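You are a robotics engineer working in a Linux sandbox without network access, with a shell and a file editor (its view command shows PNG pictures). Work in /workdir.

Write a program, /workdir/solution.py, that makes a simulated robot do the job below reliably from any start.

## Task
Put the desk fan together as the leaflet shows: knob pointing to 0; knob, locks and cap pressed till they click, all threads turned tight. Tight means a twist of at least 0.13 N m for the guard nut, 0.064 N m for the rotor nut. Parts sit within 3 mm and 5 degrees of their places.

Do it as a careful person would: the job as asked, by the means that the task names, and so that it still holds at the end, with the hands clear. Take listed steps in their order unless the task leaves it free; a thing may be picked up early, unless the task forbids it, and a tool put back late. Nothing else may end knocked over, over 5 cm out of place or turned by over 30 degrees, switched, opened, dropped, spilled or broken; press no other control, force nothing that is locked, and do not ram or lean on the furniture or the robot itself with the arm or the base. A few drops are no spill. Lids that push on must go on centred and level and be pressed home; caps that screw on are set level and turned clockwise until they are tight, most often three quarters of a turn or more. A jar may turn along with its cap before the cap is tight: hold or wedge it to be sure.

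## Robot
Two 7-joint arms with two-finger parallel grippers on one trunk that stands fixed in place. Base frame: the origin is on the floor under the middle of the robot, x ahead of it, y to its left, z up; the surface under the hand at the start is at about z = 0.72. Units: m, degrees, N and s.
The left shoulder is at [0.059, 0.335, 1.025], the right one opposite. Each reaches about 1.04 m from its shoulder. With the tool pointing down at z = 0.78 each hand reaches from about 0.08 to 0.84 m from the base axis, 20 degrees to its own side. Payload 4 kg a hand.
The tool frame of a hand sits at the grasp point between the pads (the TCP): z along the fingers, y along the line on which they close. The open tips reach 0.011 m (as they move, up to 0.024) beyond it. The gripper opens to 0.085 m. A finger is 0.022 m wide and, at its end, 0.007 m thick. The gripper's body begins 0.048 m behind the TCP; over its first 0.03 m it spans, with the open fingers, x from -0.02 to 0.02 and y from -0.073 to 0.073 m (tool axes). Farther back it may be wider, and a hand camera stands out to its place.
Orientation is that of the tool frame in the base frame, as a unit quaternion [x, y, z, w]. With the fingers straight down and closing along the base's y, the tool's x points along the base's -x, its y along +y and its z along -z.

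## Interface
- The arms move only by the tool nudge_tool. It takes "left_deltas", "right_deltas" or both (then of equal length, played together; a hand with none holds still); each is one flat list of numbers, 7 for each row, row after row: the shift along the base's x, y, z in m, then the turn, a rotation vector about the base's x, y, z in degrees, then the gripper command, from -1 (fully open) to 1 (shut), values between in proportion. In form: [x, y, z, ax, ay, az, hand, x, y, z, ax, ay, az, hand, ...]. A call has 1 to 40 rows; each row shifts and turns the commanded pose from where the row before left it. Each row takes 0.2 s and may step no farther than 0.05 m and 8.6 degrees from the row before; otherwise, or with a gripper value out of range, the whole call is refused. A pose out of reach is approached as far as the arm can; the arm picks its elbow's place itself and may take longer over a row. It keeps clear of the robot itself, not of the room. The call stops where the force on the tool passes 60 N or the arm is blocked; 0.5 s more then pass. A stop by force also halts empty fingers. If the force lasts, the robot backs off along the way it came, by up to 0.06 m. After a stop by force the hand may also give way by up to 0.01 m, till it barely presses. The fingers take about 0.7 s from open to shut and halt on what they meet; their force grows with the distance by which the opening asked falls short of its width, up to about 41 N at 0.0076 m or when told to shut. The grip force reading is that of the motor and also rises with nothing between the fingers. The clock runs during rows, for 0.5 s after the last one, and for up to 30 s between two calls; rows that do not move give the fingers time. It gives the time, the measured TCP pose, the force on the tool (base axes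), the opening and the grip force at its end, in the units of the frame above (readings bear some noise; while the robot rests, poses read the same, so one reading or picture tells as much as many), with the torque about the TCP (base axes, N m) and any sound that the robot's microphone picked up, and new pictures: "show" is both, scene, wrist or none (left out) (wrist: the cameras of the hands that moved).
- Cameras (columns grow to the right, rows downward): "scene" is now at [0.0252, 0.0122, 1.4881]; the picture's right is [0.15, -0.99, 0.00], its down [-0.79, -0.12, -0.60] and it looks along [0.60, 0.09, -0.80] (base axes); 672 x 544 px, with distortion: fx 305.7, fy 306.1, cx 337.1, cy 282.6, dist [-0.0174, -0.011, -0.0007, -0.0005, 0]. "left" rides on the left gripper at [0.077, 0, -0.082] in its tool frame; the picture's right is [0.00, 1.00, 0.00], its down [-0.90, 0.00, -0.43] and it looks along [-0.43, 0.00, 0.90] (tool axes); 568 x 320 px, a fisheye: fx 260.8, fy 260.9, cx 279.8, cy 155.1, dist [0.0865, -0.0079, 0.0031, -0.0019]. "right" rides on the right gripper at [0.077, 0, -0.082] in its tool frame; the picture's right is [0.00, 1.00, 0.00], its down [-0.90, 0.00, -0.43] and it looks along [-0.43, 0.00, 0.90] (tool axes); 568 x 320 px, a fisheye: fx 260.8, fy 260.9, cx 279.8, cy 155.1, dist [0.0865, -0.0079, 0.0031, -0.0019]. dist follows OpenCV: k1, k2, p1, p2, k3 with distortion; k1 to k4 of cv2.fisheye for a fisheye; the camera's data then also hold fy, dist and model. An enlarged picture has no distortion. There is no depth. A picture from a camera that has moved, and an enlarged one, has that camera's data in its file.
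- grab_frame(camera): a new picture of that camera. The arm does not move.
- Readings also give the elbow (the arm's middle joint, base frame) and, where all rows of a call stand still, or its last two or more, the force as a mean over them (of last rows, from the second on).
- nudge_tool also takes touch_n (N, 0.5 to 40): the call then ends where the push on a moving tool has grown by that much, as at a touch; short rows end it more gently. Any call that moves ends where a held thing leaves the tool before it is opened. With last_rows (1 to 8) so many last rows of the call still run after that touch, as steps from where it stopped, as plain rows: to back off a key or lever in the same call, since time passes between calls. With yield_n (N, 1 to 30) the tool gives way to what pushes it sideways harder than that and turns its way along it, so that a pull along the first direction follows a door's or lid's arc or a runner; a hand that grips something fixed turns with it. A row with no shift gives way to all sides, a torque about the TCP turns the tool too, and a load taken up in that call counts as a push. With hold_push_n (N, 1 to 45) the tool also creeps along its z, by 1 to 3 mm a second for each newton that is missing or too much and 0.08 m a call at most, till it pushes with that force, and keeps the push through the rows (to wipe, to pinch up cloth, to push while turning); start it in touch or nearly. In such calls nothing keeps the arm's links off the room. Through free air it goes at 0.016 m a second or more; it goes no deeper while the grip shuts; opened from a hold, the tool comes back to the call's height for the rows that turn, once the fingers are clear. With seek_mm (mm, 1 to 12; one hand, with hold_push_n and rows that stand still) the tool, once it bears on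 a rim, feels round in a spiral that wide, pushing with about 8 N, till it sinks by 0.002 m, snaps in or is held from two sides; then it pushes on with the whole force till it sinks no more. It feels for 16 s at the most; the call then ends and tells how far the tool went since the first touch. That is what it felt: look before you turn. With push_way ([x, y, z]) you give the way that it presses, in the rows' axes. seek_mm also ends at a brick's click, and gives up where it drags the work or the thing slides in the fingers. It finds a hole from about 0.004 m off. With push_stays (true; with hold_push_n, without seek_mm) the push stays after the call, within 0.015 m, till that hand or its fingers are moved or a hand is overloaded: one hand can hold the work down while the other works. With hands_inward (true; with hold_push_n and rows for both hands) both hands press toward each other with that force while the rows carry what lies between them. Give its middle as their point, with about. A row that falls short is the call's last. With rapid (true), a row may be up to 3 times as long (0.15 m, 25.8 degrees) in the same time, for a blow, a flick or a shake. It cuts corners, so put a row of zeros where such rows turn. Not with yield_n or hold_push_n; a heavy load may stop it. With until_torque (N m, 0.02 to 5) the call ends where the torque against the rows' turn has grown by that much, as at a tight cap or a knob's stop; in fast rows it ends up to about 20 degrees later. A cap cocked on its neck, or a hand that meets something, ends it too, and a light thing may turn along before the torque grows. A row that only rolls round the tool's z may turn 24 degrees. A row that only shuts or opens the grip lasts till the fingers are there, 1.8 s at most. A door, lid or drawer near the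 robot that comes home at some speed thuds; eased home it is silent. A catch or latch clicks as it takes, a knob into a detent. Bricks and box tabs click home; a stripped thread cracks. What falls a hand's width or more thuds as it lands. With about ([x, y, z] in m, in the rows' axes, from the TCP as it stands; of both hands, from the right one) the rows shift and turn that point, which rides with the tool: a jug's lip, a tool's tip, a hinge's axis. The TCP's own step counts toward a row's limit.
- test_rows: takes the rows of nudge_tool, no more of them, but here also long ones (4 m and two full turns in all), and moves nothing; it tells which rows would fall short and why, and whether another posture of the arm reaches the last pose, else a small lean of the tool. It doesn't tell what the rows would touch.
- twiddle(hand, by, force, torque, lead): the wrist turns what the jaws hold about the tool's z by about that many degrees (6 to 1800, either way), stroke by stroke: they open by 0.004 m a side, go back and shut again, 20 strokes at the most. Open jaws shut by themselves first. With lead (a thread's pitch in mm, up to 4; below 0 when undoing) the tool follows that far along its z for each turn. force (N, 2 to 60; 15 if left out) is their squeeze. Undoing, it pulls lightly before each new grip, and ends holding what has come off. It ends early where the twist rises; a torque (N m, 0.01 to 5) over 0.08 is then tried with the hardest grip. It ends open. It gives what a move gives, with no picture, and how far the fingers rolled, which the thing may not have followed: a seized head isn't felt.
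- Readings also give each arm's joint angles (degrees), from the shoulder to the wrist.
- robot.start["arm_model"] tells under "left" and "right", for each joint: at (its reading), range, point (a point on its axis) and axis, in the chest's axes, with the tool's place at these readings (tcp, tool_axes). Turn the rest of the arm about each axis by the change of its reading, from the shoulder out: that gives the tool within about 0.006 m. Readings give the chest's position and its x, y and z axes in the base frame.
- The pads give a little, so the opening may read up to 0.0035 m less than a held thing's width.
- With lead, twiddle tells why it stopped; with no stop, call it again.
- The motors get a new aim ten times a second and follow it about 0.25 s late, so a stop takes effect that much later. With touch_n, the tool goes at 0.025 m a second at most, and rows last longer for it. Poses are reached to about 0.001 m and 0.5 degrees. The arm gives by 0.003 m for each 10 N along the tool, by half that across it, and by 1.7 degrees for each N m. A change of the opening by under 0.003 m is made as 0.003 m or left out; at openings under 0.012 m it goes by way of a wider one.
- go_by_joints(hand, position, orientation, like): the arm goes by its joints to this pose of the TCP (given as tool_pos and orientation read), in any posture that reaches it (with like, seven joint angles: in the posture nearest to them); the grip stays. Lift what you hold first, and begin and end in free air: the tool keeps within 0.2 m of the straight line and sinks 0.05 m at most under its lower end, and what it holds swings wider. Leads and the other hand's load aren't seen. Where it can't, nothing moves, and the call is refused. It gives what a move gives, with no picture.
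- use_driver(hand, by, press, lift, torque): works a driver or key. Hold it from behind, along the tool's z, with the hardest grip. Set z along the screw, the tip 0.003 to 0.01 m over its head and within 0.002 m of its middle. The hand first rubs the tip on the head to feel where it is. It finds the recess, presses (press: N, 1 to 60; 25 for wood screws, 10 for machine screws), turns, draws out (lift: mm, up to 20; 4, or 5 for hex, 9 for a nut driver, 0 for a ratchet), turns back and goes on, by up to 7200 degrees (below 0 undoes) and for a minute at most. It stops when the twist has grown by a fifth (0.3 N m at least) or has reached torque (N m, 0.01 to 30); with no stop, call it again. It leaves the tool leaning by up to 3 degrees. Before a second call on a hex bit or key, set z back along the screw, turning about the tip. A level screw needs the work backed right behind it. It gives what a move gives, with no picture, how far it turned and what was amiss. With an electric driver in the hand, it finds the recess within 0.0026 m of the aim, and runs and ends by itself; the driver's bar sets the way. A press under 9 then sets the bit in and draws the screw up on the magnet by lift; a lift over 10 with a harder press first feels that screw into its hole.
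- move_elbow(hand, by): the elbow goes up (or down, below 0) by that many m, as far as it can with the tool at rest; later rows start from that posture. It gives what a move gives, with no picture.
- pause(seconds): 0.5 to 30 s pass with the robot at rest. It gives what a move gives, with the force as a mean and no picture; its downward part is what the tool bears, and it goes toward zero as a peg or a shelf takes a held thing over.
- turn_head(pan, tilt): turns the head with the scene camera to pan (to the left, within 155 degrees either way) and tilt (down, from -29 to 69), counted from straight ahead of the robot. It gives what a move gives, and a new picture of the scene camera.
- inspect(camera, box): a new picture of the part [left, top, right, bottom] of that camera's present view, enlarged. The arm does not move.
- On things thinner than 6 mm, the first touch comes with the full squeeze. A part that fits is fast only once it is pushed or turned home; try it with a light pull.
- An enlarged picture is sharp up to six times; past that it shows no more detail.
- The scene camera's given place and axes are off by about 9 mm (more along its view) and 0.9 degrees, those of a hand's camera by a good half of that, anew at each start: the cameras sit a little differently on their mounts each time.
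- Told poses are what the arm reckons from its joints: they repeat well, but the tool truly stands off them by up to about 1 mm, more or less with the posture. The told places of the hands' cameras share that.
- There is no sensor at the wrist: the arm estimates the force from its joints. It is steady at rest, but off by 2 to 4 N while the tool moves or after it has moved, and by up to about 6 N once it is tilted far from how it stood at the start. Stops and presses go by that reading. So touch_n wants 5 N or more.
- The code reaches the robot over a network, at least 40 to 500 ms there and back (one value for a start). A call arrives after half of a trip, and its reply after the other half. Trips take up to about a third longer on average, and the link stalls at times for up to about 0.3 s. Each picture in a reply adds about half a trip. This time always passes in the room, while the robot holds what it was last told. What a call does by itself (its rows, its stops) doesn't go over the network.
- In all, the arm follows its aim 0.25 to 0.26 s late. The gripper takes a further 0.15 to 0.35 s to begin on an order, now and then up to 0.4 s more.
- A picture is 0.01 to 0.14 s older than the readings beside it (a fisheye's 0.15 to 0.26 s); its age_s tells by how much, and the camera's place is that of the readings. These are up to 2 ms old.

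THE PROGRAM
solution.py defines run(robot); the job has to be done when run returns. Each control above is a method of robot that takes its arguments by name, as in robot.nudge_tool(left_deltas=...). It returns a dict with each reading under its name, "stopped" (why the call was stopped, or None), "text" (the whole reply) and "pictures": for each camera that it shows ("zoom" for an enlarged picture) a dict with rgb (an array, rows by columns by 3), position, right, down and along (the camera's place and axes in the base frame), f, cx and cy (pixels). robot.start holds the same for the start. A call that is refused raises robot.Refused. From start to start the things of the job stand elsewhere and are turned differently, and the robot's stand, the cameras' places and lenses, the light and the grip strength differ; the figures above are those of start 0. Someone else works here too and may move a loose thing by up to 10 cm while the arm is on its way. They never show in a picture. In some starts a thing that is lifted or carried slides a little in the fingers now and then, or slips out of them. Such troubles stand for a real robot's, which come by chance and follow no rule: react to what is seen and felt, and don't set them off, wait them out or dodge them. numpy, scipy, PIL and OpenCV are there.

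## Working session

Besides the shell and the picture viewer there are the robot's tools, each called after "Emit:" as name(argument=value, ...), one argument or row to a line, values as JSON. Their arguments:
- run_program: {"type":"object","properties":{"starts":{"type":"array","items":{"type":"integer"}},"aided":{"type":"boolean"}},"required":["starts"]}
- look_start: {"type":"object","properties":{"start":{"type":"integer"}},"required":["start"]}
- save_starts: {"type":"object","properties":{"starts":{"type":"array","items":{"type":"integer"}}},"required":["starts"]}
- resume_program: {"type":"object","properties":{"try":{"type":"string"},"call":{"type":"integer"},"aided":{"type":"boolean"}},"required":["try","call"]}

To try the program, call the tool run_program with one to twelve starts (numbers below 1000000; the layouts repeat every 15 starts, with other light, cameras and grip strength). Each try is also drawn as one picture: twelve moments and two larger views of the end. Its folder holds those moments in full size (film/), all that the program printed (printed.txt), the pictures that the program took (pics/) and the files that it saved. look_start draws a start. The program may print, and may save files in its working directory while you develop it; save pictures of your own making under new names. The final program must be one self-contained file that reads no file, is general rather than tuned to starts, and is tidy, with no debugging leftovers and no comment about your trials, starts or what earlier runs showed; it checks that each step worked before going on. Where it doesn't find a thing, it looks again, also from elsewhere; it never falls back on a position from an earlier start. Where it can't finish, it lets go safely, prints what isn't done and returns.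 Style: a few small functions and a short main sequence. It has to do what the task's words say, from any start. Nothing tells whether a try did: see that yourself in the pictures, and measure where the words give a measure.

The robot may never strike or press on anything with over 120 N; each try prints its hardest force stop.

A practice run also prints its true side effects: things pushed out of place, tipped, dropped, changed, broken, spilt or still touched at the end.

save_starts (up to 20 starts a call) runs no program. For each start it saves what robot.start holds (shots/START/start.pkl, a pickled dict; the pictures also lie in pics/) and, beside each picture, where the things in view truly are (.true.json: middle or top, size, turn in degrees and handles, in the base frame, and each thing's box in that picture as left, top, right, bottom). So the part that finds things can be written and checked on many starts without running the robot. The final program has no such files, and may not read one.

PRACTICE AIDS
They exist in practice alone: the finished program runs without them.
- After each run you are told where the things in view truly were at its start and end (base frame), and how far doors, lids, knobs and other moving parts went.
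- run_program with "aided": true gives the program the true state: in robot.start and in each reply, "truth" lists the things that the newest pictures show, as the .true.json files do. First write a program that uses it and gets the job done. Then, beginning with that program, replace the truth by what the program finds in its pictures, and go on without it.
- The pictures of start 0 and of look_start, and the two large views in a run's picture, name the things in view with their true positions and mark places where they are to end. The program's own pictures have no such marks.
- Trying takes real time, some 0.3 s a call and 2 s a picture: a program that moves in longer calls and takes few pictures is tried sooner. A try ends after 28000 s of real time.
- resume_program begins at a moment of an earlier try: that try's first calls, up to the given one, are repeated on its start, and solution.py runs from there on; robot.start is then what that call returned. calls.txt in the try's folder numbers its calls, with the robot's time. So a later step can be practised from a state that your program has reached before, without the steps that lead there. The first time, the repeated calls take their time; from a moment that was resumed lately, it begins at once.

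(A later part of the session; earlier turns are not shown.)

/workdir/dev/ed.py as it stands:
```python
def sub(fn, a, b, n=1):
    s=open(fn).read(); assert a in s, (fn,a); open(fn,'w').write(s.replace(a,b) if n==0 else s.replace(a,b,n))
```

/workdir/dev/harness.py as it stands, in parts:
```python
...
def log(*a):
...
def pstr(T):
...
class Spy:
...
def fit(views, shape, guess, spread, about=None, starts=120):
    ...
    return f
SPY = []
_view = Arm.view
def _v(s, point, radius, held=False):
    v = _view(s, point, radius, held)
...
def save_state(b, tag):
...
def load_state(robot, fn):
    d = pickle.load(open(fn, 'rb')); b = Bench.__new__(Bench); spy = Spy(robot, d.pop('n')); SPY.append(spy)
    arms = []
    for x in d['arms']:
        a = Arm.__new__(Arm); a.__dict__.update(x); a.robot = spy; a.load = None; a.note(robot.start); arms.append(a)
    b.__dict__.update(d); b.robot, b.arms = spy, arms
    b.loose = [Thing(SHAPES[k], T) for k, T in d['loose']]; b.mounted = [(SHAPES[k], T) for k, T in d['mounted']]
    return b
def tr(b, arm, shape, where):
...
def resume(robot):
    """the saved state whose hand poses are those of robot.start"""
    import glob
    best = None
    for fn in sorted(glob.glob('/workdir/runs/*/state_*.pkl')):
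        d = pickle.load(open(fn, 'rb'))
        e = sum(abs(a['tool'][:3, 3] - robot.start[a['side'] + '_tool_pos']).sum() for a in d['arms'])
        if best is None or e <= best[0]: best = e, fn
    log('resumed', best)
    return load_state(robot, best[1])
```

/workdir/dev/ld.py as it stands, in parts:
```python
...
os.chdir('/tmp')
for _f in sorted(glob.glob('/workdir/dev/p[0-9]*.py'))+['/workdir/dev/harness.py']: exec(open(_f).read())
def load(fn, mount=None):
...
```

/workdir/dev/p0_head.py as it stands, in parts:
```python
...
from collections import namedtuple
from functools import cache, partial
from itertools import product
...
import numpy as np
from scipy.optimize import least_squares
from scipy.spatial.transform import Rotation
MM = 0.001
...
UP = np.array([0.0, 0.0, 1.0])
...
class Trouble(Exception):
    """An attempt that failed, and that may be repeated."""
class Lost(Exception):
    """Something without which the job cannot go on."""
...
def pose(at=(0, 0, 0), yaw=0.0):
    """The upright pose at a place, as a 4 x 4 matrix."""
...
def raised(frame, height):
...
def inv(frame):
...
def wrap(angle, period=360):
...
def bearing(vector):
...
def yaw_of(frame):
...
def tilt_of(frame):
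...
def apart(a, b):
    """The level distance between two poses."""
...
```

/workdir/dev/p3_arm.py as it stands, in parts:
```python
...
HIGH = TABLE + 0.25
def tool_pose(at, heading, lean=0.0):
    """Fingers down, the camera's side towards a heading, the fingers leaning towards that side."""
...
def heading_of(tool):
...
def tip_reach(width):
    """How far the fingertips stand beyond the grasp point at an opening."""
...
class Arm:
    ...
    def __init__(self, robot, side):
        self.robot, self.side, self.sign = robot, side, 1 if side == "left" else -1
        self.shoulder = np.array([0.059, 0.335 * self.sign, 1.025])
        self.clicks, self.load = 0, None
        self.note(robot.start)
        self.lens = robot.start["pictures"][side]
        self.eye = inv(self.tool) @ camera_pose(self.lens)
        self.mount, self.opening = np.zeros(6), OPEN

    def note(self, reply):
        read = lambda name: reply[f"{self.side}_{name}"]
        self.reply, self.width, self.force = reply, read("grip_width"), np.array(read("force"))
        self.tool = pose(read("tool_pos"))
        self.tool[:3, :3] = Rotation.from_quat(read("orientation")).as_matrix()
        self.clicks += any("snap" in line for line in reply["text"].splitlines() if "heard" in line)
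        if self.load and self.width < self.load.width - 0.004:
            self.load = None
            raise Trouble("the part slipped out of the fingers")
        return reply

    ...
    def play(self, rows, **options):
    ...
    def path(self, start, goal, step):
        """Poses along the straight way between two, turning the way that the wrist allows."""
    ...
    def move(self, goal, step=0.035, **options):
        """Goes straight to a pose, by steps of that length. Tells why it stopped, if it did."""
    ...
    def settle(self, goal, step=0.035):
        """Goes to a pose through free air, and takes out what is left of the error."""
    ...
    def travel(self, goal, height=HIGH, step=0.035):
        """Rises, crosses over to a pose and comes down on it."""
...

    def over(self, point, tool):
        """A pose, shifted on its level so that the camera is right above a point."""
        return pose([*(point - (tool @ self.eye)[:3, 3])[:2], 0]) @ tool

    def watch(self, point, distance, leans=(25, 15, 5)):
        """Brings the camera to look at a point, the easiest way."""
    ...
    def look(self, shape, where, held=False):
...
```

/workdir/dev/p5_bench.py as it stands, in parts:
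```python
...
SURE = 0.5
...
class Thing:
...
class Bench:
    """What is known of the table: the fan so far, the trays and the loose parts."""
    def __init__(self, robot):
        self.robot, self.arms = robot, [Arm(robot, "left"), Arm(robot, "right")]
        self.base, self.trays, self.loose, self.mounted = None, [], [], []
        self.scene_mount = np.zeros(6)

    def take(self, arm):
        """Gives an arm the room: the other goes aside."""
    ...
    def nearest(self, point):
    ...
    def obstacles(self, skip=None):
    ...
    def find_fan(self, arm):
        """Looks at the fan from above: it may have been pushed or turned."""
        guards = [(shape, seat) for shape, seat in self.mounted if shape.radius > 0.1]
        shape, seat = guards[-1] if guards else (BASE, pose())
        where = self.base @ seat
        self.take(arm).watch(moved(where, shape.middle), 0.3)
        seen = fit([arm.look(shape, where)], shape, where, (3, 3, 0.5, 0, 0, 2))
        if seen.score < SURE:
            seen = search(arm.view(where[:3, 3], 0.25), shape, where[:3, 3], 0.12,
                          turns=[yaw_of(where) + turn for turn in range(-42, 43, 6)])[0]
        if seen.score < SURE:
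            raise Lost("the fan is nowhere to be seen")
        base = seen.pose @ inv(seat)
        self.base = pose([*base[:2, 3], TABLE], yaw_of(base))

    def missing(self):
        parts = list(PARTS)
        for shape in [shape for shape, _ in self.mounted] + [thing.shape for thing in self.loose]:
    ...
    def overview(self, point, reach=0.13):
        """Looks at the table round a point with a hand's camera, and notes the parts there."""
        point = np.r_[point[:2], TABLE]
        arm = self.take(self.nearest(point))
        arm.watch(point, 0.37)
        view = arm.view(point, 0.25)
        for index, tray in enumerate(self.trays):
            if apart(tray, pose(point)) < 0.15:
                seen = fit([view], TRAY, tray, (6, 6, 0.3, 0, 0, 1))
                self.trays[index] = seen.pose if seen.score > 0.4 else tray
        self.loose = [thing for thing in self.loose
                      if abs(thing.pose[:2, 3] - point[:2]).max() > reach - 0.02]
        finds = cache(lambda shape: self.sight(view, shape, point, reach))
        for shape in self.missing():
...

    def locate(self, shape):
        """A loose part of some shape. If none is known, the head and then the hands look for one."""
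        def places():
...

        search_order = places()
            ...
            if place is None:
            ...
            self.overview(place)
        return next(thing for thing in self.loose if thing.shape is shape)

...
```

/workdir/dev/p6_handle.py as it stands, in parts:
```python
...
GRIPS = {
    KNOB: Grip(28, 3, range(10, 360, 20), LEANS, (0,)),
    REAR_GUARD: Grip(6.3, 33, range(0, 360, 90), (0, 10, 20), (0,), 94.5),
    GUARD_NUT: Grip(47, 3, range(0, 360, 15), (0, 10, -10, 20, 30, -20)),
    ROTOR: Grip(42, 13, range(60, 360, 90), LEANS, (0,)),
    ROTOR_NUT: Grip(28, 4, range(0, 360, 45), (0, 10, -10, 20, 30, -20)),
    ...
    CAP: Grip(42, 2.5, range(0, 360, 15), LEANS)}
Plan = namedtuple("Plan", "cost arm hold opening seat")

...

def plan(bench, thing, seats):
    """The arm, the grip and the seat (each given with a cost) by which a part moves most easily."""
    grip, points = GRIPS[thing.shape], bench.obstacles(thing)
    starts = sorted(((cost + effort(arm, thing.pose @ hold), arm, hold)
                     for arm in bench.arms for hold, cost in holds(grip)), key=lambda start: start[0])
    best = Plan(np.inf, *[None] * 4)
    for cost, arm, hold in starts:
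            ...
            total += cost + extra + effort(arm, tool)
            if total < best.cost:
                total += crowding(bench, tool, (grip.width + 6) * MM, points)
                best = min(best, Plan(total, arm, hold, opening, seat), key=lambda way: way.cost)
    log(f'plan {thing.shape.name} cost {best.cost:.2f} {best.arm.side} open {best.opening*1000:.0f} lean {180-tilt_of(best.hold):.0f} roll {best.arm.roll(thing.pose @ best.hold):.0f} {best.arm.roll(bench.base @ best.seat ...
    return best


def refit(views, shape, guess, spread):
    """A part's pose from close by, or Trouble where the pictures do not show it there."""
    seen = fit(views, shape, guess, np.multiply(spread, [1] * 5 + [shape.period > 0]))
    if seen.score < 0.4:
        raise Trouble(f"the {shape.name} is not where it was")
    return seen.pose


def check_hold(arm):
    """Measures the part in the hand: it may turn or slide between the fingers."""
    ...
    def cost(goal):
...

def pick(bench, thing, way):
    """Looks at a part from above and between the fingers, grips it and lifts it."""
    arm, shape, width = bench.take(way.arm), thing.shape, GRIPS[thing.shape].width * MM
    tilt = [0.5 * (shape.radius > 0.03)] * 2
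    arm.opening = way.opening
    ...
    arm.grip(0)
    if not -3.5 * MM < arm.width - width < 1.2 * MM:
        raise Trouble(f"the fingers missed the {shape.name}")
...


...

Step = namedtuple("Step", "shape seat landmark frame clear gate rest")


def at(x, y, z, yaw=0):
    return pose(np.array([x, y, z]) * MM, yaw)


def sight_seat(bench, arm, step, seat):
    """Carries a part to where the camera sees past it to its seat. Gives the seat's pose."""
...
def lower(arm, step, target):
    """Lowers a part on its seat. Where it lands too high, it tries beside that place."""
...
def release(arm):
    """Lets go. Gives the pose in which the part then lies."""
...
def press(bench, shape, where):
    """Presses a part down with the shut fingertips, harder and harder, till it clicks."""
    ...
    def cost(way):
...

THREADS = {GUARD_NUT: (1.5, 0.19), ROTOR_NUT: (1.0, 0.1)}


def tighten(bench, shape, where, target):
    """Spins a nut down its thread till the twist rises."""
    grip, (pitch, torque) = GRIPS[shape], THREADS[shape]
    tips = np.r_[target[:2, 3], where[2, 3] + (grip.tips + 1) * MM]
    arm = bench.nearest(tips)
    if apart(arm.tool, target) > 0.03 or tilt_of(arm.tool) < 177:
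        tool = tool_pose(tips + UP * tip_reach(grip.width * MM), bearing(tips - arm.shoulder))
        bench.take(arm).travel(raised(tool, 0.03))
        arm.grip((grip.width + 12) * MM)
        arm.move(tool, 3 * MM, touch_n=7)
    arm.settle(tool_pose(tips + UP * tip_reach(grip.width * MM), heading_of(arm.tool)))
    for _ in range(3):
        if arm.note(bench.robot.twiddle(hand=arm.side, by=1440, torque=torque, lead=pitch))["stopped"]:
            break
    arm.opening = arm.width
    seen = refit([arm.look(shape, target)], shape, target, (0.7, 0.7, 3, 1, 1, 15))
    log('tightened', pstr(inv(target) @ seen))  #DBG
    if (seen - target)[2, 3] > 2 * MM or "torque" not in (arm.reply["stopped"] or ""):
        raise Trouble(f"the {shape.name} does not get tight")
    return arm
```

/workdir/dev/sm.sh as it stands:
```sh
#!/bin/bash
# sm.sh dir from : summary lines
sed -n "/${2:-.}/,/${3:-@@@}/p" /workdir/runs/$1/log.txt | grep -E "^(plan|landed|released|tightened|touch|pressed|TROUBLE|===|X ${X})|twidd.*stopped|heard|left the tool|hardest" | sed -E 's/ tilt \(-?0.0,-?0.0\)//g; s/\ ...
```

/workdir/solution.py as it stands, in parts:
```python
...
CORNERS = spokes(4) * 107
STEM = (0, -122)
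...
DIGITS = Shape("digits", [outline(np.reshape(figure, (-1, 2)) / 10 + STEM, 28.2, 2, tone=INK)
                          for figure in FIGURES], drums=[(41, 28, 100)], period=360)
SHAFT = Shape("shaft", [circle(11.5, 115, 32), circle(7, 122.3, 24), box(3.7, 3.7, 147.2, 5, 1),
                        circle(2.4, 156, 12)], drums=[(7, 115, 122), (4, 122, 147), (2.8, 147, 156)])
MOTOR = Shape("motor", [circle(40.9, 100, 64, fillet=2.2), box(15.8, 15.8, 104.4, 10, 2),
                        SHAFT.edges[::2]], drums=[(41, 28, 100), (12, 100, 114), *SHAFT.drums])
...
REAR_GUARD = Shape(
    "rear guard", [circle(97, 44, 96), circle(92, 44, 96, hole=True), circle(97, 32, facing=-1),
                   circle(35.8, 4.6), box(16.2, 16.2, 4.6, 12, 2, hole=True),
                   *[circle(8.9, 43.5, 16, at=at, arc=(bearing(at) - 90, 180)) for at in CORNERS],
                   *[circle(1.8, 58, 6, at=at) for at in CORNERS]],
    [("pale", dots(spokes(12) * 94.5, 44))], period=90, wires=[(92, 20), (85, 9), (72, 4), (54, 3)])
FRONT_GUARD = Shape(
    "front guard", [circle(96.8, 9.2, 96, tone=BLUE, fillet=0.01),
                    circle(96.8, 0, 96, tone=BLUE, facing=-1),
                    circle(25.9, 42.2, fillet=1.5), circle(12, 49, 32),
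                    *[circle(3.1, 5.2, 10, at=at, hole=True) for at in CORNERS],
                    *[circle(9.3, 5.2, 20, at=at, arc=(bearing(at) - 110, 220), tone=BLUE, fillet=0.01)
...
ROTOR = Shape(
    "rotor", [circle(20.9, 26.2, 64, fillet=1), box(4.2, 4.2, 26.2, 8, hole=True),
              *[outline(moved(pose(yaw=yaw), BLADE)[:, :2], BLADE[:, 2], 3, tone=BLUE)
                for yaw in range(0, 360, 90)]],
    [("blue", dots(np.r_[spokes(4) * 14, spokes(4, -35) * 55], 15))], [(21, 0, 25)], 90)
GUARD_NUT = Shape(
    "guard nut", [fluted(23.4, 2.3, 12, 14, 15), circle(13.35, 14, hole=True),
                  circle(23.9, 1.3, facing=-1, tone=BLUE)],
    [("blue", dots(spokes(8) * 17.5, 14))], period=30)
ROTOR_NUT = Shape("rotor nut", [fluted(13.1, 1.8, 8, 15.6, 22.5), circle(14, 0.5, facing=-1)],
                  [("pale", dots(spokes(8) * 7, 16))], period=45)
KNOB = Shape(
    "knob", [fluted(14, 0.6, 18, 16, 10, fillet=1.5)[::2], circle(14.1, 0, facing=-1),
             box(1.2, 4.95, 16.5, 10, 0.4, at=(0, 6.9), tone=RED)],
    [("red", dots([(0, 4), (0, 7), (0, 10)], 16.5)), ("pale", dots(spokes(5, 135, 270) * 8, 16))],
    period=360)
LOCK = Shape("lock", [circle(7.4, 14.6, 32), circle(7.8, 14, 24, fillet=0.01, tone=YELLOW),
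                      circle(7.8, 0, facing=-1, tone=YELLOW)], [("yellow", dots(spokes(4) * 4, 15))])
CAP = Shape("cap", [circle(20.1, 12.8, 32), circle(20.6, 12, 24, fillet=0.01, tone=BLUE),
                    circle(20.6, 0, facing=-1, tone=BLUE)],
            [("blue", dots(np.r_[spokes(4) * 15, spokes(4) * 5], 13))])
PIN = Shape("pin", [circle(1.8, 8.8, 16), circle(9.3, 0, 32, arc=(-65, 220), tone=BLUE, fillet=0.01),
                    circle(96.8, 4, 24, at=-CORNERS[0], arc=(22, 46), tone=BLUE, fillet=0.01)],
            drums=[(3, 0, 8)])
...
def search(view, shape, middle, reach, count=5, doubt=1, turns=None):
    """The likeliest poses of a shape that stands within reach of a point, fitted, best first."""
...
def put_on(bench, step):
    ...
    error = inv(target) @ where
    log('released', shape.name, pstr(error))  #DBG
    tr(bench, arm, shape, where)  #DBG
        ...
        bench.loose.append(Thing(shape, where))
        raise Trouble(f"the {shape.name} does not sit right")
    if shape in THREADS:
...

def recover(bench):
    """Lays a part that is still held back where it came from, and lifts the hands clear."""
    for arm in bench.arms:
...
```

```bash
cd /workdir/dev; python3 - <<'E'
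from ed import sub
f='p5_bench.py'
sub(f,'''        if seen.score < SURE:
            seen = search(arm.view(where[:3, 3], 0.25), shape, where[:3, 3], 0.12,
                          turns=[yaw_of(where) + turn for turn in range(-42, 43, 6)])[0]
        if seen.score < SURE:
            raise Lost("the fan is nowhere to be seen")
''','''        if seen.score < SURE:
            view = arm.view(where[:3, 3], 0.25)
            seen = search(view, shape, where[:3, 3], 0.12,
                          turns=[yaw_of(where) + turn for turn in range(-42, 43, 6)])[0]
        seen = max((fit([view], shape, seen.pose @ pose(yaw=turn), (1, 1, 0.5, 0, 0, 2), starts=12)
                    for turn in range(-32, 33, 4)), key=lambda find: find.score)
        log('fan', shape.name, pstr(seen.pose), round(seen.score, 2))  #DBG
        if seen.score < SURE:
            raise Lost("the fan is nowhere to be seen")
''')
sub(f,'''        seen = fit([arm.look(shape, where)], shape, where, (3, 3, 0.5, 0, 0, 2))
''','''        view = arm.look(shape, where)
        seen = fit([view], shape, where, (3, 3, 0.5, 0, 0, 2))
''')
sub(f,'''        self.loose = [thing for thing in self.loose
                      if abs(thing.pose[:2, 3] - point[:2]).max() > reach - 0.02]
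''','''        self.loose = [thing for thing in self.loose
                      if (abs(thing.pose[:3, 3] - point) > (reach - 0.02, reach - 0.02, 0.02)).any()]
''')
sub(f,'''        """A loose part of some shape. If none is known, the head and then the hands look for one."""''','''        """The loose parts of a shape. If none is known, the head and then the hands look for one."""''')
sub(f,'''        return next(thing for thing in self.loose if thing.shape is shape)''','''        return [thing for thing in self.loose if thing.shape is shape]''')
f='p6_handle.py'
sub(f,'''Plan = namedtuple("Plan", "cost arm hold opening seat")''','''Plan = namedtuple("Plan", "cost thing step arm hold opening seat")''')
sub(f,'''def plan(bench, thing, seats):
    """The arm, the grip and the seat (each given with a cost) by which a part moves most easily."""
    grip, points = GRIPS[thing.shape], bench.obstacles(thing)
''','''def plan(bench, thing, step):
    """The arm, the grip and the turn on its seat with which a part moves most easily."""
    grip, points, seats = GRIPS[thing.shape], bench.obstacles(thing), step.seats()
''')
sub(f,'''Plan(np.inf, *[None] * 4)''','''Plan(np.inf, *[None] * 6)''')
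sub(f,'''                best = min(best, Plan(total, arm, hold, opening, seat), key=lambda way: way.cost)
    log(f'plan {thing''','''                if total < best.cost:
                    best = Plan(total, thing, step, arm, hold, opening, seat)
    best.step.text = (f'plan {thing''')
s=open(f).read()
i=s.index("    best.step.text = ("); j=s.index("\n",i)
line=s[i:j]
s=s[:i]+line.replace("    best.step.text = (","    PLANS[id(best.hold), id(thing), id(step)] = (")+s[j:]
s=s.replace('''    return best


def refit''','''    return best


def choose(bench, steps):
    """Shares like parts out among like steps. Gives the plan for the easiest of these pairs."""
    things = bench.locate(steps[0].shape)
    plans = [[plan(bench, thing, step) for thing in things] for step in steps]
    pairs = zip(*linear_sum_assignment([[way.cost ** 2 for way in row] for row in plans]))
    return min((plans[row][column] for row, column in pairs), key=lambda way: way.cost)


def refit''')
s=s.replace('''def pick(bench, thing, way):''','''def pick(bench, way):''')
s=s.replace('''    arm, shape, width = bench.take(way.arm), thing.shape, GRIPS[thing.shape].width * MM
''','''    log(PLANS[id(way.hold), id(way.thing), id(way.step)], 'at', pstr(way.thing.pose))  #DBG
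    arm, thing, shape = bench.take(way.arm), way.thing, way.thing.shape
''')
s=s.replace('''arm.width - width < 1.2 * MM:''','''arm.width - GRIPS[shape].width * MM < 1.2 * MM:''')
s=s.replace('''Step = namedtuple("Step", "shape seat landmark frame clear gate rest")


def at(x, y, z, yaw=0):
    return pose(np.array([x, y, z]) * MM, yaw)
''','''@dataclass(eq=False)
class Step:
    """A part and its seat on the fan, and a landmark there with its pose.

    Then three heights over the seat, in mm: at which the part is clear of all, at which it has to
    find its way on, and under which it is on.
    """
    shape: Shape
    seat: np.ndarray
    landmark: Shape
    frame: np.ndarray
    clear: float
    gate: float
    rest: float

    def seats(self):
        """The poses in which the part may be set down, each with a cost."""
        if self.shape is KNOB:
            return [(self.seat @ pose(yaw=yaw), 0.6 * (yaw != 0) + abs(yaw) / 100)
                    for yaw in range(-120, 121, 20)]
        every = 90 if self.shape.period == 90 else 15
        return [(self.seat @ pose(yaw=yaw), 0) for yaw in range(0, 360, every)]


def at(x, y, z, yaw=0):
    return pose(np.array([x, y, z]) * MM, yaw)
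''')
i=s.index("THREADS = ")
s=s[:i]+'''THREADS = {GUARD_NUT: (1.5, 0.19), ROTOR_NUT: (1.0, 0.1)}


def tighten(bench, shape, where, target):
    """Spins a nut down its thread till the twist rises, then turns it home with a hard grip."""
    grip, (pitch, torque) = GRIPS[shape], THREADS[shape]
    tips = np.r_[target[:2, 3], where[2, 3] + (grip.tips + 1) * MM]
    arm = bench.nearest(tips)
    if apart(arm.tool, target) > 0.03 or tilt_of(arm.tool) < 177:
        tool = tool_pose(tips + UP * tip_reach(grip.width * MM), bearing(tips - arm.shoulder))
        bench.take(arm).travel(raised(tool, 0.03))
        arm.grip((grip.width + 12) * MM)
        arm.move(tool, 3 * MM, touch_n=7)
    arm.settle(tool_pose(tips + UP * tip_reach(grip.width * MM), heading_of(arm.tool)))
    for _ in range(6):
        if arm.note(bench.robot.twiddle(hand=arm.side, by=1440, torque=torque, lead=pitch))["stopped"]:
            break
    arm.grip(0)
    tight = arm.play([[0, 0, 0, 0, 0, -1]] * 20, hold_push_n=12, until_torque=0.25)
    arm.grip((grip.width + 10) * MM)
    seen = refit([arm.look(shape, target)], shape, target, (0.7, 0.7, 3, 1, 1, 15))
    log('tightened', pstr(inv(target) @ seen))  #DBG
    if (seen - target)[2, 3] > 2 * MM or "torque" not in (tight or ""):
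        raise Trouble(f"the {shape.name} does not get tight")
    return arm
'''
open(f,'w').write(s)
f='p0_head.py'
sub(f,'''from functools import''','''from dataclasses import dataclass
from functools import''')
sub(f,'import least_squares','import least_squares, linear_sum_assignment')
sub('harness.py','SPY = []\n','SPY = []\nPLANS = {}\n')
E
cat > p7_main.py <<'E'


# ---------------------------------------------------------------- the job

HOME = np.eye(4)
STEPS = [
    Step(KNOB, at(*STEM, 28.5), DIGITS, HOME, 9.5, 9.5, 5.5),
    Step(REAR_GUARD, at(0, 0, 100), MOTOR, HOME, 56, 4.4, 6),
    Step(GUARD_NUT, at(0, 0, 104.6), SHAFT, HOME, 52, 10.5, 9.8),
    Step(ROTOR, at(0, 0, 122.2), SHAFT, HOME, 34, 25, 3),
    Step(ROTOR_NUT, at(0, 0, 148.3), ROTOR, at(0, 0, 122.2), 8, 8, 6.8),
    Step(FRONT_GUARD, at(0, 0, 144), REAR_GUARD, at(0, 0, 100), 14, 14, 4),
    *[Step(LOCK, at(*corner, 149.2), PIN, at(*corner, 149.2, 90 * turn), 9, 9, 7)
      for turn, corner in enumerate(CORNERS)],
    Step(CAP, at(0, 0, 186), FRONT_GUARD, at(0, 0, 144), 7, 7, 6)]


def sits_right(way, error):
    """Whether a part that lies off its seat by some error is ready to be fastened."""
    shape = way.step.shape
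    height, tilt = (2.2, 1.3) if shape.radius > 0.1 else (way.step.rest + 2, 6)
    pointer = wrap(yaw_of(way.seat @ error)) if shape is KNOB else 0
    return error[2, 3] < height * MM and tilt_of(error) < tilt and abs(pointer) < 2.5


def put_on(bench, steps):
    """Brings a part to its seat. Gives the plan that it followed and the pose where it lies."""
    way = choose(bench, steps)
    shape = way.step.shape
    bench.doubts = [way.thing.pose]
    pick(bench, way)
    target = sight_seat(bench, way.arm, way.step, way.seat)
    lower(way.arm, way.step, target)
    where = release(way.arm)
    log('released', shape.name, pstr(inv(target) @ where))  #DBG
    tr(bench, way.arm, shape, where)  #DBG
    bench.doubts = []
    if not sits_right(way, inv(target) @ where):
        bench.loose.append(Thing(shape, where))
        raise Trouble(f"the {shape.name} does not sit right")
    return way, where, target


def fasten(bench, way, where, target):
    shape, arm = way.step.shape, way.arm
    if shape in THREADS:
        arm = tighten(bench, shape, where, target)
    elif shape in (KNOB, LOCK, CAP):
        arm = press(bench, shape, where)
    bench.mounted.append((shape, way.seat))
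    bench.find_fan(arm)
    tr(bench, arm, shape, where)  #DBG


def let_go(bench):
    """Lays a part that is still held back where it came from, and lifts the hands clear."""
    for arm in bench.arms:
        if arm.load:
            shape = arm.load.shape
            with suppress(Trouble):
                arm.travel(raised(arm.origin, 0.015), HIGH + 0.03, 0.02)
                arm.move(raised(arm.origin, -0.002), 2 * MM, touch_n=6)
                bench.loose.append(Thing(shape, release(arm)))
        if arm.tool[2, 3] < HIGH - 0.01:
            arm.grip(max(arm.opening, arm.width + 8 * MM))
            arm.move(raised(arm.tool, HIGH - arm.tool[2, 3]), 0.02)


def insist(bench, action, *details, tries=6):
    """Repeats an action till it works, and after each failure looks at how things stand."""
    for _ in range(tries):
        try:
            return action(bench, *details)
        except Trouble as trouble:
            print(f"Trying again: {trouble}.")
            log('TROUBLE', trouble); print('call', bench.robot.n)  #DBG
            let_go(bench)
            bench.look_again()
    raise Lost("it failed too often")


def run(robot):
    robot = Spy(robot); SPY.append(robot)  #DBG
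    bench, steps = Bench(robot), list(STEPS)
    if robot.start.get('t', 0) > 0: bench = resume(robot.r); steps = [s for s in steps if not any(s.shape is a and abs(s.seat - b)[:3, 3].max() < 1e-6 for a, b in bench.mounted)]  #DBG
    try:
        if bench.base is None:  #DBG
          insist(bench, Bench.survey, tries=2)  #DBG2
          save_state(bench, 'survey')  #DBG
        while steps:
            way, *poses = insist(bench, put_on, [s for s in steps if s.shape is steps[0].shape])
            insist(bench, fasten, way, *poses, tries=3)
            steps.remove(way.step)
            save_state(bench, f's{10 - len(steps)}')  #DBG
        print("The fan is put together.")
    except Lost as reason:
        print(f"Giving up: {reason}. Not done:", ", ".join(step.shape.name for step in steps))
    let_go(bench)
    bench.take(None)
E
python3 - <<'E'
from ed import sub
sub('p0_head.py','from dataclasses','from contextlib import suppress\nfrom dataclasses')
f='p5_bench.py'
sub(f,'''        self.scene_mount = np.zeros(6)
''','''        self.scene_mount, self.doubts = np.zeros(6), []
''')
sub(f,'''    def locate(self, shape):''','''    def look_again(self):
        """After a mishap: looks at the fan, and wherever a part may have moved or fallen."""
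        if self.trays:
            self.find_fan(self.nearest(self.base[:3, 3]))
            for where in self.doubts + [arm.spill for arm in self.arms if arm.spill is not None]:
                self.overview(where[:3, 3])
        for arm in self.arms:
            arm.spill = None

    def locate(self, shape):''')
f='p3_arm.py'
sub(f,'self.clicks, self.load = 0, None','self.clicks, self.load, self.origin, self.spill = 0, None, None, None')
sub(f,'''            self.load = None
            raise''','''            self.load, self.spill = None, self.tool @ inv(self.load.hold)
            raise''')
sub(f,'''    def over(self, point, tool):
        """A pose, shifted on its level so that the camera is right above a point."""
        return pose([*(point - (tool @ self.eye)[:3, 3])[:2], 0]) @ tool

''','')
sub('harness.py',"a.load = None; a.note","a.load = a.spill = None; a.note")
sub('harness.py',"b.__dict__.update(d);","b.doubts = []; b.__dict__.update(d); SPY[:] = [spy];")
E
cat > b.sh <<'E'
#!/bin/bash
cd /workdir/dev; cat p[0-9]*.py harness.py "$@" > /workdir/solution.py; cd /tmp; python3 -m pyflakes /workdir/solution.py 2>/dev/null | head; python3 -c "exec(open('/workdir/solution.py').read())"
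E
./b.sh; grep -h "===" /workdir/runs/017_*/log.txt; ls -d /workdir/runs/01[78]*; tail -3 /workdir/runs/017_start3/calls.txt
```

```text
=== survey call 54 t=126
=== s0 call 128 t=237
=== s1 call 153 t=280
=== s2 call 184 t=508
=== s3 call 210 t=548
=== s4 call 248 t=777
=== survey call 58 t=138
=== s0 call 159 t=314
=== s1 call 186 t=362
=== s2 call 217 t=596
=== s3 call 243 t=636
=== s4 call 279 t=866
=== survey call 50 t=124
=== s0 call 124 t=239
=== s1 call 151 t=282
=== s2 call 183 t=513
=== s3 call 209 t=550
=== s4 call 246 t=772
=== survey call 56 t=136
=== s0 call 101 t=210
=== s1 call 128 t=260
=== s2 call 159 t=497
=== s3 call 185 t=538
=== s4 call 222 t=771
/workdir/runs/017_start13
/workdir/runs/017_start20
/workdir/runs/017_start3
/workdir/runs/017_start7
/workdir/runs/018_start20
339 936.9 s go_by_joints
340 939.4 s nudge_tool
341 939.5 s inspect
```

Emit:
resume_program(
  try="017_start20",
  call=279,
  aided=true,
)

```text
start 20: the program crashed; ended at 867 s after 0 calls; force stops 0; side effects: none; picture: runs/019_start20/film.png
truly, at the start (base frame, m): desk fan base middle [0.585, 0.096, 0.798], turned -32.0 degrees; rear fan guard middle [0.552, 0.37, 0.753], turned -90.0 degrees; fan rotor middle [0.75, 0.405, 0.737], turned -45.0 degrees; front fan guard middle [0.552, -0.17, 0.748], turned -90.0 degrees; speed knob middle [0.771, -0.071, 0.732], turned -45.0 degrees; guard nut middle [0.705, 0.282, 0.731], turned -90.0 degrees; rotor nut middle [0.78, 0.282, 0.732], turned -90.0 degrees; guard lock middle [0.673, -0.093, 0.731], turned -166.0 degrees; guard lock middle [0.756, -0.3, 0.727], turned -129.0 degrees; guard lock middle [0.615, -0.304, 0.727], turned 111.0 degrees; guard lock middle [0.718, -0.133,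 0.731], turned -70.0 degrees; centre cap middle [0.796, -0.242, 0.73], turned 153.0 degrees; guard draining tray middle [0.64, -0.17, 0.726], turned -90.0 degrees; rotor draining tray middle [0.64, 0.37, 0.726], turned -90.0 degrees
truly, at the end (base frame, m): desk fan base middle [0.584, 0.096, 0.798], turned -34.0 degrees; rear fan guard middle [0.606, 0.129, 0.849], turned -123.0 degrees; fan rotor middle [0.607, 0.13, 0.855], turned -123.0 degrees; front fan guard middle [0.552, -0.17, 0.748], turned -90.0 degrees; speed knob middle [0.539, 0.028, 0.757], turned -33.0 degrees; guard nut middle [0.606, 0.13, 0.832], turned 170.0 degrees; rotor nut middle [0.606, 0.13, 0.876], turned -59.0 degrees; guard lock middle [0.673, -0.093, 0.731], turned -166.0 degrees; guard lock middle [0.756, -0.3, 0.727], turned -129.0 degrees; guard lock middle [0.615, -0.304, 0.727], turned 111.0 degrees; guard lock middle [0.718, -0.133, 0.731], turned -70.0 degrees; centre cap middle [0.796, -0.242, 0.73], turned 153.0 degrees; cabinet top panel middle [0.534, -0.715, 0.74], turned -94.0 degrees; rotor draining tray middle [0.64, 0.37, 0.726], turned -90.0 degrees
Traceback (most recent call last):
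  File "solution.py", line 1160, in run
    bench, steps = Bench(robot), list(STEPS)
                   ~~~~~^^^^^^^
  File "solution.py", line 651, in __init__
    self.robot, self.arms = robot, [Arm(robot, "left"), Arm(robot, "right")]
                                    ~~~^^^^^^^^^^^^^^^
  File "solution.py", line 461, in __init__
    self.lens = robot.start["pictures"][side]
                ~~~~~~~~~~~~~~~~~~~~~~~^^^^^^
KeyError: 'left'
```

```bash
cd /workdir/dev; python3 - <<'E'
from ed import sub
f='p7_main.py'
sub(f,'''    bench, steps = Bench(robot), list(STEPS)
''','''    if robot.start.get('t', 0) == 0:  #DBG
      bench, steps = Bench(robot), list(STEPS)  #DBG2
''')
sub(f,"steps = [s for s in steps if not any(s.shape is a","steps = [s for s in STEPS if not any(s.shape is a")
E
./b.sh
```

```text
(no output)
```

Emit:
resume_program(
  try="017_start20",
  call=279,
  aided=true,
)

```text
start 20: the program ran to its end; ended at 937 s after 40 calls; force stops 0; side effects: none; picture: runs/020_start20/film.png
truly, at the start (base frame, m): desk fan base middle [0.585, 0.096, 0.798], turned -32.0 degrees; rear fan guard middle [0.552, 0.37, 0.753], turned -90.0 degrees; fan rotor middle [0.75, 0.405, 0.737], turned -45.0 degrees; front fan guard middle [0.552, -0.17, 0.748], turned -90.0 degrees; speed knob middle [0.771, -0.071, 0.732], turned -45.0 degrees; guard nut middle [0.705, 0.282, 0.731], turned -90.0 degrees; rotor nut middle [0.78, 0.282, 0.732], turned -90.0 degrees; guard lock middle [0.673, -0.093, 0.731], turned -166.0 degrees; guard lock middle [0.756, -0.3, 0.727], turned -129.0 degrees; guard lock middle [0.615, -0.304, 0.727], turned 111.0 degrees; guard lock middle [0.718, -0.133, 0.731], turned -70.0 degrees; centre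 cap middle [0.796, -0.242, 0.73], turned 153.0 degrees; guard draining tray middle [0.64, -0.17, 0.726], turned -90.0 degrees; rotor draining tray middle [0.64, 0.37, 0.726], turned -90.0 degrees
truly, at the end (base frame, m): desk fan base middle [0.584, 0.096, 0.798], turned -34.0 degrees; rear fan guard middle [0.606, 0.129, 0.849], turned -123.0 degrees; fan rotor middle [0.607, 0.13, 0.855], turned -123.0 degrees; front fan guard middle [0.552, -0.17, 0.748], turned -90.0 degrees; speed knob middle [0.539, 0.028, 0.757], turned -33.0 degrees; guard nut middle [0.606, 0.13, 0.832], turned 170.0 degrees; rotor nut middle [0.606, 0.13, 0.876], turned -59.0 degrees; guard lock middle [0.673, -0.093, 0.731], turned -166.0 degrees; guard lock middle [0.756, -0.3, 0.727], turned -129.0 degrees; guard lock middle [0.615, -0.304, 0.727], turned 111.0 degrees; guard lock middle [0.718, -0.133, 0.731], turned -70.0 degrees; centre cap middle [0.796, -0.242, 0.73], turned 153.0 degrees; cabinet top panel middle [0.534, -0.715, 0.74], turned -94.0 degrees; rotor draining tray middle [0.64, 0.37, 0.726], turned -90.0 degrees
truly, parts that move: left pink door pivot pin slides from 0 (shut) to 8 (open) mm: -0 at the start, -0 to -0 on the way, -0 at the end; left teal door pivot pin slides from 0 (shut) to 8 (open) mm: -0 at the start, -0 to -0 on the way, -0 at the end; left teal door handle screw turns from 0 (shut) to 720 (open) degrees: -0 at the start, -0 to -0 on the way, -0 at the end
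Giving up: the rotor is nowhere to be seen. Not done: rotor, rotor nut, front guard, lock, lock, lock, lock, cap
```

```bash
cd /workdir/dev; head -1 /workdir/runs/020_start20/log.txt; python3 - <<'E'
from ed import sub
f='harness.py'
sub(f,"        if best is None or e","        tag = os.path.basename(fn)[6:-4]\n        ts = [float(l.split('t=')[1]) for l in open(os.path.dirname(fn) + '/log.txt') if l.startswith(f'=== {tag} ')]\n        e += abs(ts[-1] - robot.start['t']) / 1000 if ts else 1\n        if best is None or e")
E
./b.sh
```

```text
resumed (np.float64(0.0006999999999999784), '/workdir/runs/017_start20/state_s4.pkl')
```

Emit:
resume_program(
  try="017_start20",
  call=279,
  aided=true,
)

```text
start 20: the program ran to its end; ended at 936 s after 40 calls; force stops 0; side effects: none; picture: runs/021_start20/film.png
truly, at the start (base frame, m): desk fan base middle [0.585, 0.096, 0.798], turned -32.0 degrees; rear fan guard middle [0.552, 0.37, 0.753], turned -90.0 degrees; fan rotor middle [0.75, 0.405, 0.737], turned -45.0 degrees; front fan guard middle [0.552, -0.17, 0.748], turned -90.0 degrees; speed knob middle [0.771, -0.071, 0.732], turned -45.0 degrees; guard nut middle [0.705, 0.282, 0.731], turned -90.0 degrees; rotor nut middle [0.78, 0.282, 0.732], turned -90.0 degrees; guard lock middle [0.673, -0.093, 0.731], turned -166.0 degrees; guard lock middle [0.756, -0.3, 0.727], turned -129.0 degrees; guard lock middle [0.615, -0.304, 0.727], turned 111.0 degrees; guard lock middle [0.718, -0.133, 0.731], turned -70.0 degrees; centre cap middle [0.796, -0.242, 0.73], turned 153.0 degrees; guard draining tray middle [0.64, -0.17, 0.726], turned -90.0 degrees; rotor draining tray middle [0.64, 0.37, 0.726], turned -90.0 degrees
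truly, at the end (base frame, m): desk fan base middle [0.584, 0.096, 0.798], turned -34.0 degrees; rear fan guard middle [0.606, 0.129, 0.849], turned -123.0 degrees; fan rotor middle [0.607, 0.13, 0.855], turned -123.0 degrees; front fan guard middle [0.552, -0.17, 0.748], turned -90.0 degrees; speed knob middle [0.539, 0.028, 0.757], turned -33.0 degrees; guard nut middle [0.606, 0.13, 0.832], turned 170.0 degrees; rotor nut middle [0.606, 0.13, 0.876], turned -59.0 degrees; guard lock middle [0.673, -0.093, 0.731], turned -166.0 degrees; guard lock middle [0.756, -0.3, 0.727], turned -129.0 degrees; guard lock middle [0.615, -0.304, 0.727], turned 111.0 degrees; guard lock middle [0.718, -0.133, 0.731], turned -70.0 degrees; centre cap middle [0.796, -0.242, 0.73], turned 153.0 degrees; cabinet top panel middle [0.534, -0.715, 0.74], turned -94.0 degrees; rotor draining tray middle [0.64, 0.37, 0.726], turned -90.0 degrees
truly, parts that move: left pink door pivot pin slides from 0 (shut) to 8 (open) mm: -0 at the start, -0 to -0 on the way, -0 at the end; left teal door pivot pin slides from 0 (shut) to 8 (open) mm: -0 at the start, -0 to -0 on the way, -0 at the end; left teal door handle screw turns from 0 (shut) to 720 (open) degrees: -0 at the start, -0 to -0 on the way, -0 at the end
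Giving up: the rotor is nowhere to be seen. Not done: rotor, rotor nut, front guard, lock, lock, lock, lock, cap
```

```bash
cd /workdir/dev; sed -i 's/\[:3, 3\].max() < 1e-6/[:3, 3].max() < 3e-3/' p7_main.py; ./b.sh; python3 - <<'E'
exec(open('/workdir/dev/ld.py').read())
d=pickle.load(open('/workdir/runs/017_start20/state_s4.pkl','rb'))
print([(k,pstr(T)) for k,T in d['mounted']])
E
```

```text
[('KNOB', '(0.0,-122.0,28.5) yaw 0.0 tilt (0.0,0.0)'), ('REAR_GUARD', '(0.0,0.0,100.0) yaw 0.0 tilt (0.0,0.0)'), ('GUARD_NUT', '(0.0,0.0,104.6) yaw -60.0 tilt (0.0,0.0)'), ('ROTOR', '(0.0,0.0,122.3) yaw 0.0 tilt (0.0,0.0)'), ('ROTOR_NUT', '(0.0,0.0,147.6) yaw 60.0 tilt (0.0,0.0)')]
```

Emit:
resume_program(
  try="017_start20",
  call=279,
  aided=true,
)

```text
start 20: the program ran to its end; ended at 1331 s after 265 calls; force stops 0; side effects: none; picture: runs/022_start20/film.png
truly, at the start (base frame, m): desk fan base middle [0.585, 0.096, 0.798], turned -32.0 degrees; rear fan guard middle [0.552, 0.37, 0.753], turned -90.0 degrees; fan rotor middle [0.75, 0.405, 0.737], turned -45.0 degrees; front fan guard middle [0.552, -0.17, 0.748], turned -90.0 degrees; speed knob middle [0.771, -0.071, 0.732], turned -45.0 degrees; guard nut middle [0.705, 0.282, 0.731], turned -90.0 degrees; rotor nut middle [0.78, 0.282, 0.732], turned -90.0 degrees; guard lock middle [0.673, -0.093, 0.731], turned -166.0 degrees; guard lock middle [0.756, -0.3, 0.727], turned -129.0 degrees; guard lock middle [0.615, -0.304, 0.727], turned 111.0 degrees; guard lock middle [0.718, -0.133, 0.731], turned -70.0 degrees; centre cap middle [0.796, -0.242, 0.73], turned 153.0 degrees; guard draining tray middle [0.64, -0.17, 0.726], turned -90.0 degrees; rotor draining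 tray middle [0.64, 0.37, 0.726], turned -90.0 degrees
truly, at the end (base frame, m): desk fan base middle [0.584, 0.097, 0.798], turned -34.0 degrees; rear fan guard middle [0.607, 0.13, 0.849], turned -123.0 degrees; fan rotor middle [0.607, 0.13, 0.855], turned -123.0 degrees; front fan guard middle [0.607, 0.13, 0.888], turned -33.0 degrees; speed knob middle [0.539, 0.029, 0.757], turned -33.0 degrees; rotor nut middle [0.607, 0.13, 0.876], turned -59.0 degrees; guard lock middle [0.712, 0.151, 0.877], turned -125.0 degrees; guard lock middle [0.502, 0.109, 0.877], turned 169.0 degrees; guard lock middle [0.628, 0.025, 0.877], turned 93.0 degrees; guard lock middle [0.585, 0.235, 0.877], turned -88.0 degrees; centre cap middle [0.607, 0.13, 0.913], turned -162.0 degrees; cabinet top panel middle [0.534, -0.715, 0.74], turned -94.0 degrees; rotor draining tray middle [0.64, 0.37, 0.726], turned -90.0 degrees
truly, parts that move: right orange cabinet door turns from 0 (shut) to 150 (open) degrees: 0 at the start, 0 to 0 on the way, 0 at the end
The fan is put together.
```

```bash
cd /workdir/dev; W=150 ./sm.sh 022_start20; grep "^fan\|^fit.*pin" /workdir/runs/022_start20/log.txt
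```

```text
plan front guard cost 0.02 left open 66 lean 10 roll -14 17 room 71.1 16.1 seat yaw 90 at (552.7,-170.9,724.3) yaw -0.0
landed front guard (0, 0) 0.3 off [ 0.2 -0.5]
released front guard (-0.4,-0.4,0.2) yaw -0.1 tilt (0.1,-0.3)
=== s5 call 307 t=909
plan lock cost 0.44 left open 30 lean 20 roll 5 28 room 10.4 4.1 seat yaw 75 at (674.1,-94.2,724.0) yaw -0.0
landed lock (0, 0) 1.5 off [ 0.7 -0.6]
released lock (-0.0,-0.9,1.7) yaw -0.1 tilt (-0.1,0.2)
touch lock -0.5 lean 10
  #349 998s nudge l   heard: snap
pressed lock -2.0 26 N clicks 1
=== s6 call 354 t=1004
plan lock cost 0.52 left open 30 lean 30 roll 5 -38 room 21.5 3.9 seat yaw 15 at (718.9,-134.1,724.0) yaw -0.0
landed lock (0, 0) 1.6 off [-0.2 -0.1]
released lock (-0.1,-0.2,1.8) yaw 0.2 tilt (-0.4,0.2)
touch lock -1.0 lean 0
  #390 1084s nudge l   heard: snap
pressed lock -2.3 23 N clicks 1
=== s7 call 395 t=1090
plan lock cost 1.06 right open 30 lean 30 roll 88 40 room 5.0 3.9 seat yaw 15 at (616.2,-303.3,720.2) yaw 0.0
landed lock (0, 0) 2.6 off [0.3 0.3]
released lock (-0.0,0.4,2.6) yaw 0.4 tilt (-0.2,-0.4)
touch lock -0.7 lean 10
  #448 1178s nudge r   heard: snap
pressed lock -2.9 44 N clicks 1
=== s8 call 453 t=1184
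plan lock cost 1.90 right open 30 lean 10 roll 88 -19 room 4.0 4.0 seat yaw -30 at (756.0,-301.0,720.0) yaw -0.0
landed lock (0, 0) 1.6 off [-0.1  0.5]
released lock (-0.2,0.0,1.8) yaw -0.1 tilt (0.2,-0.1)
touch lock -0.1 lean 0
  #493 1248s nudge r   heard: snap
pressed lock -1.6 25 N clicks 1
=== s9 call 498 t=1254
plan cap cost 0.41 right open 56 lean 20 roll -7 5 room 9.1 2.7 seat yaw 75 at (796.2,-243.2,724.0) yaw 0.0
landed cap (0, 0) 0.6 off [ 0.3 -0.3]
released cap (0.3,-0.4,0.7) yaw 0.0 tilt (0.3,0.1)
touch cap 0.5 lean 0
  #537 1320s nudge l   heard: snap
pressed cap -0.7 20 N clicks 1
=== s10 call 542 t=1325
fan front guard (605.8,129.3,864.3) yaw 56.8 tilt (0.0,0.0) 0.81
fit f0322_22_pin 0.82 (712.0,151.4,869.2) yaw -33.2 tilt (0.0,0.0) moved [1.5, 0.1, 0.0] -0.0
fan front guard (606.7,129.7,864.4) yaw 56.6 tilt (0.0,0.0) 0.74
fit f0369_36_pin 0.73 (585.4,234.0,869.3) yaw 56.6 tilt (0.0,0.0) moved [0.2, -0.5, 0.1] -0.0
fan front guard (606.5,129.9,864.6) yaw 56.6 tilt (0.0,0.0) 0.69
fit f0412_51_pin 0.71 (628.4,23.6,869.2) yaw -123.4 tilt (0.0,0.0) moved [0.4, -1.5, 0.0] 0.0
fan front guard (607.1,129.2,864.4) yaw 56.6 tilt (0.0,0.0) 0.63
fit f0468_65_pin 0.77 (502.3,107.4,869.3) yaw -213.4 tilt (0.0,0.0) moved [-0.0, -0.3, 0.1] -0.0
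fan front guard (607.3,129.0,864.3) yaw 60.2 tilt (0.0,0.0) 0.59
fan front guard (607.1,130.1,864.4) yaw 60.2 tilt (0.0,0.0) 0.51
```

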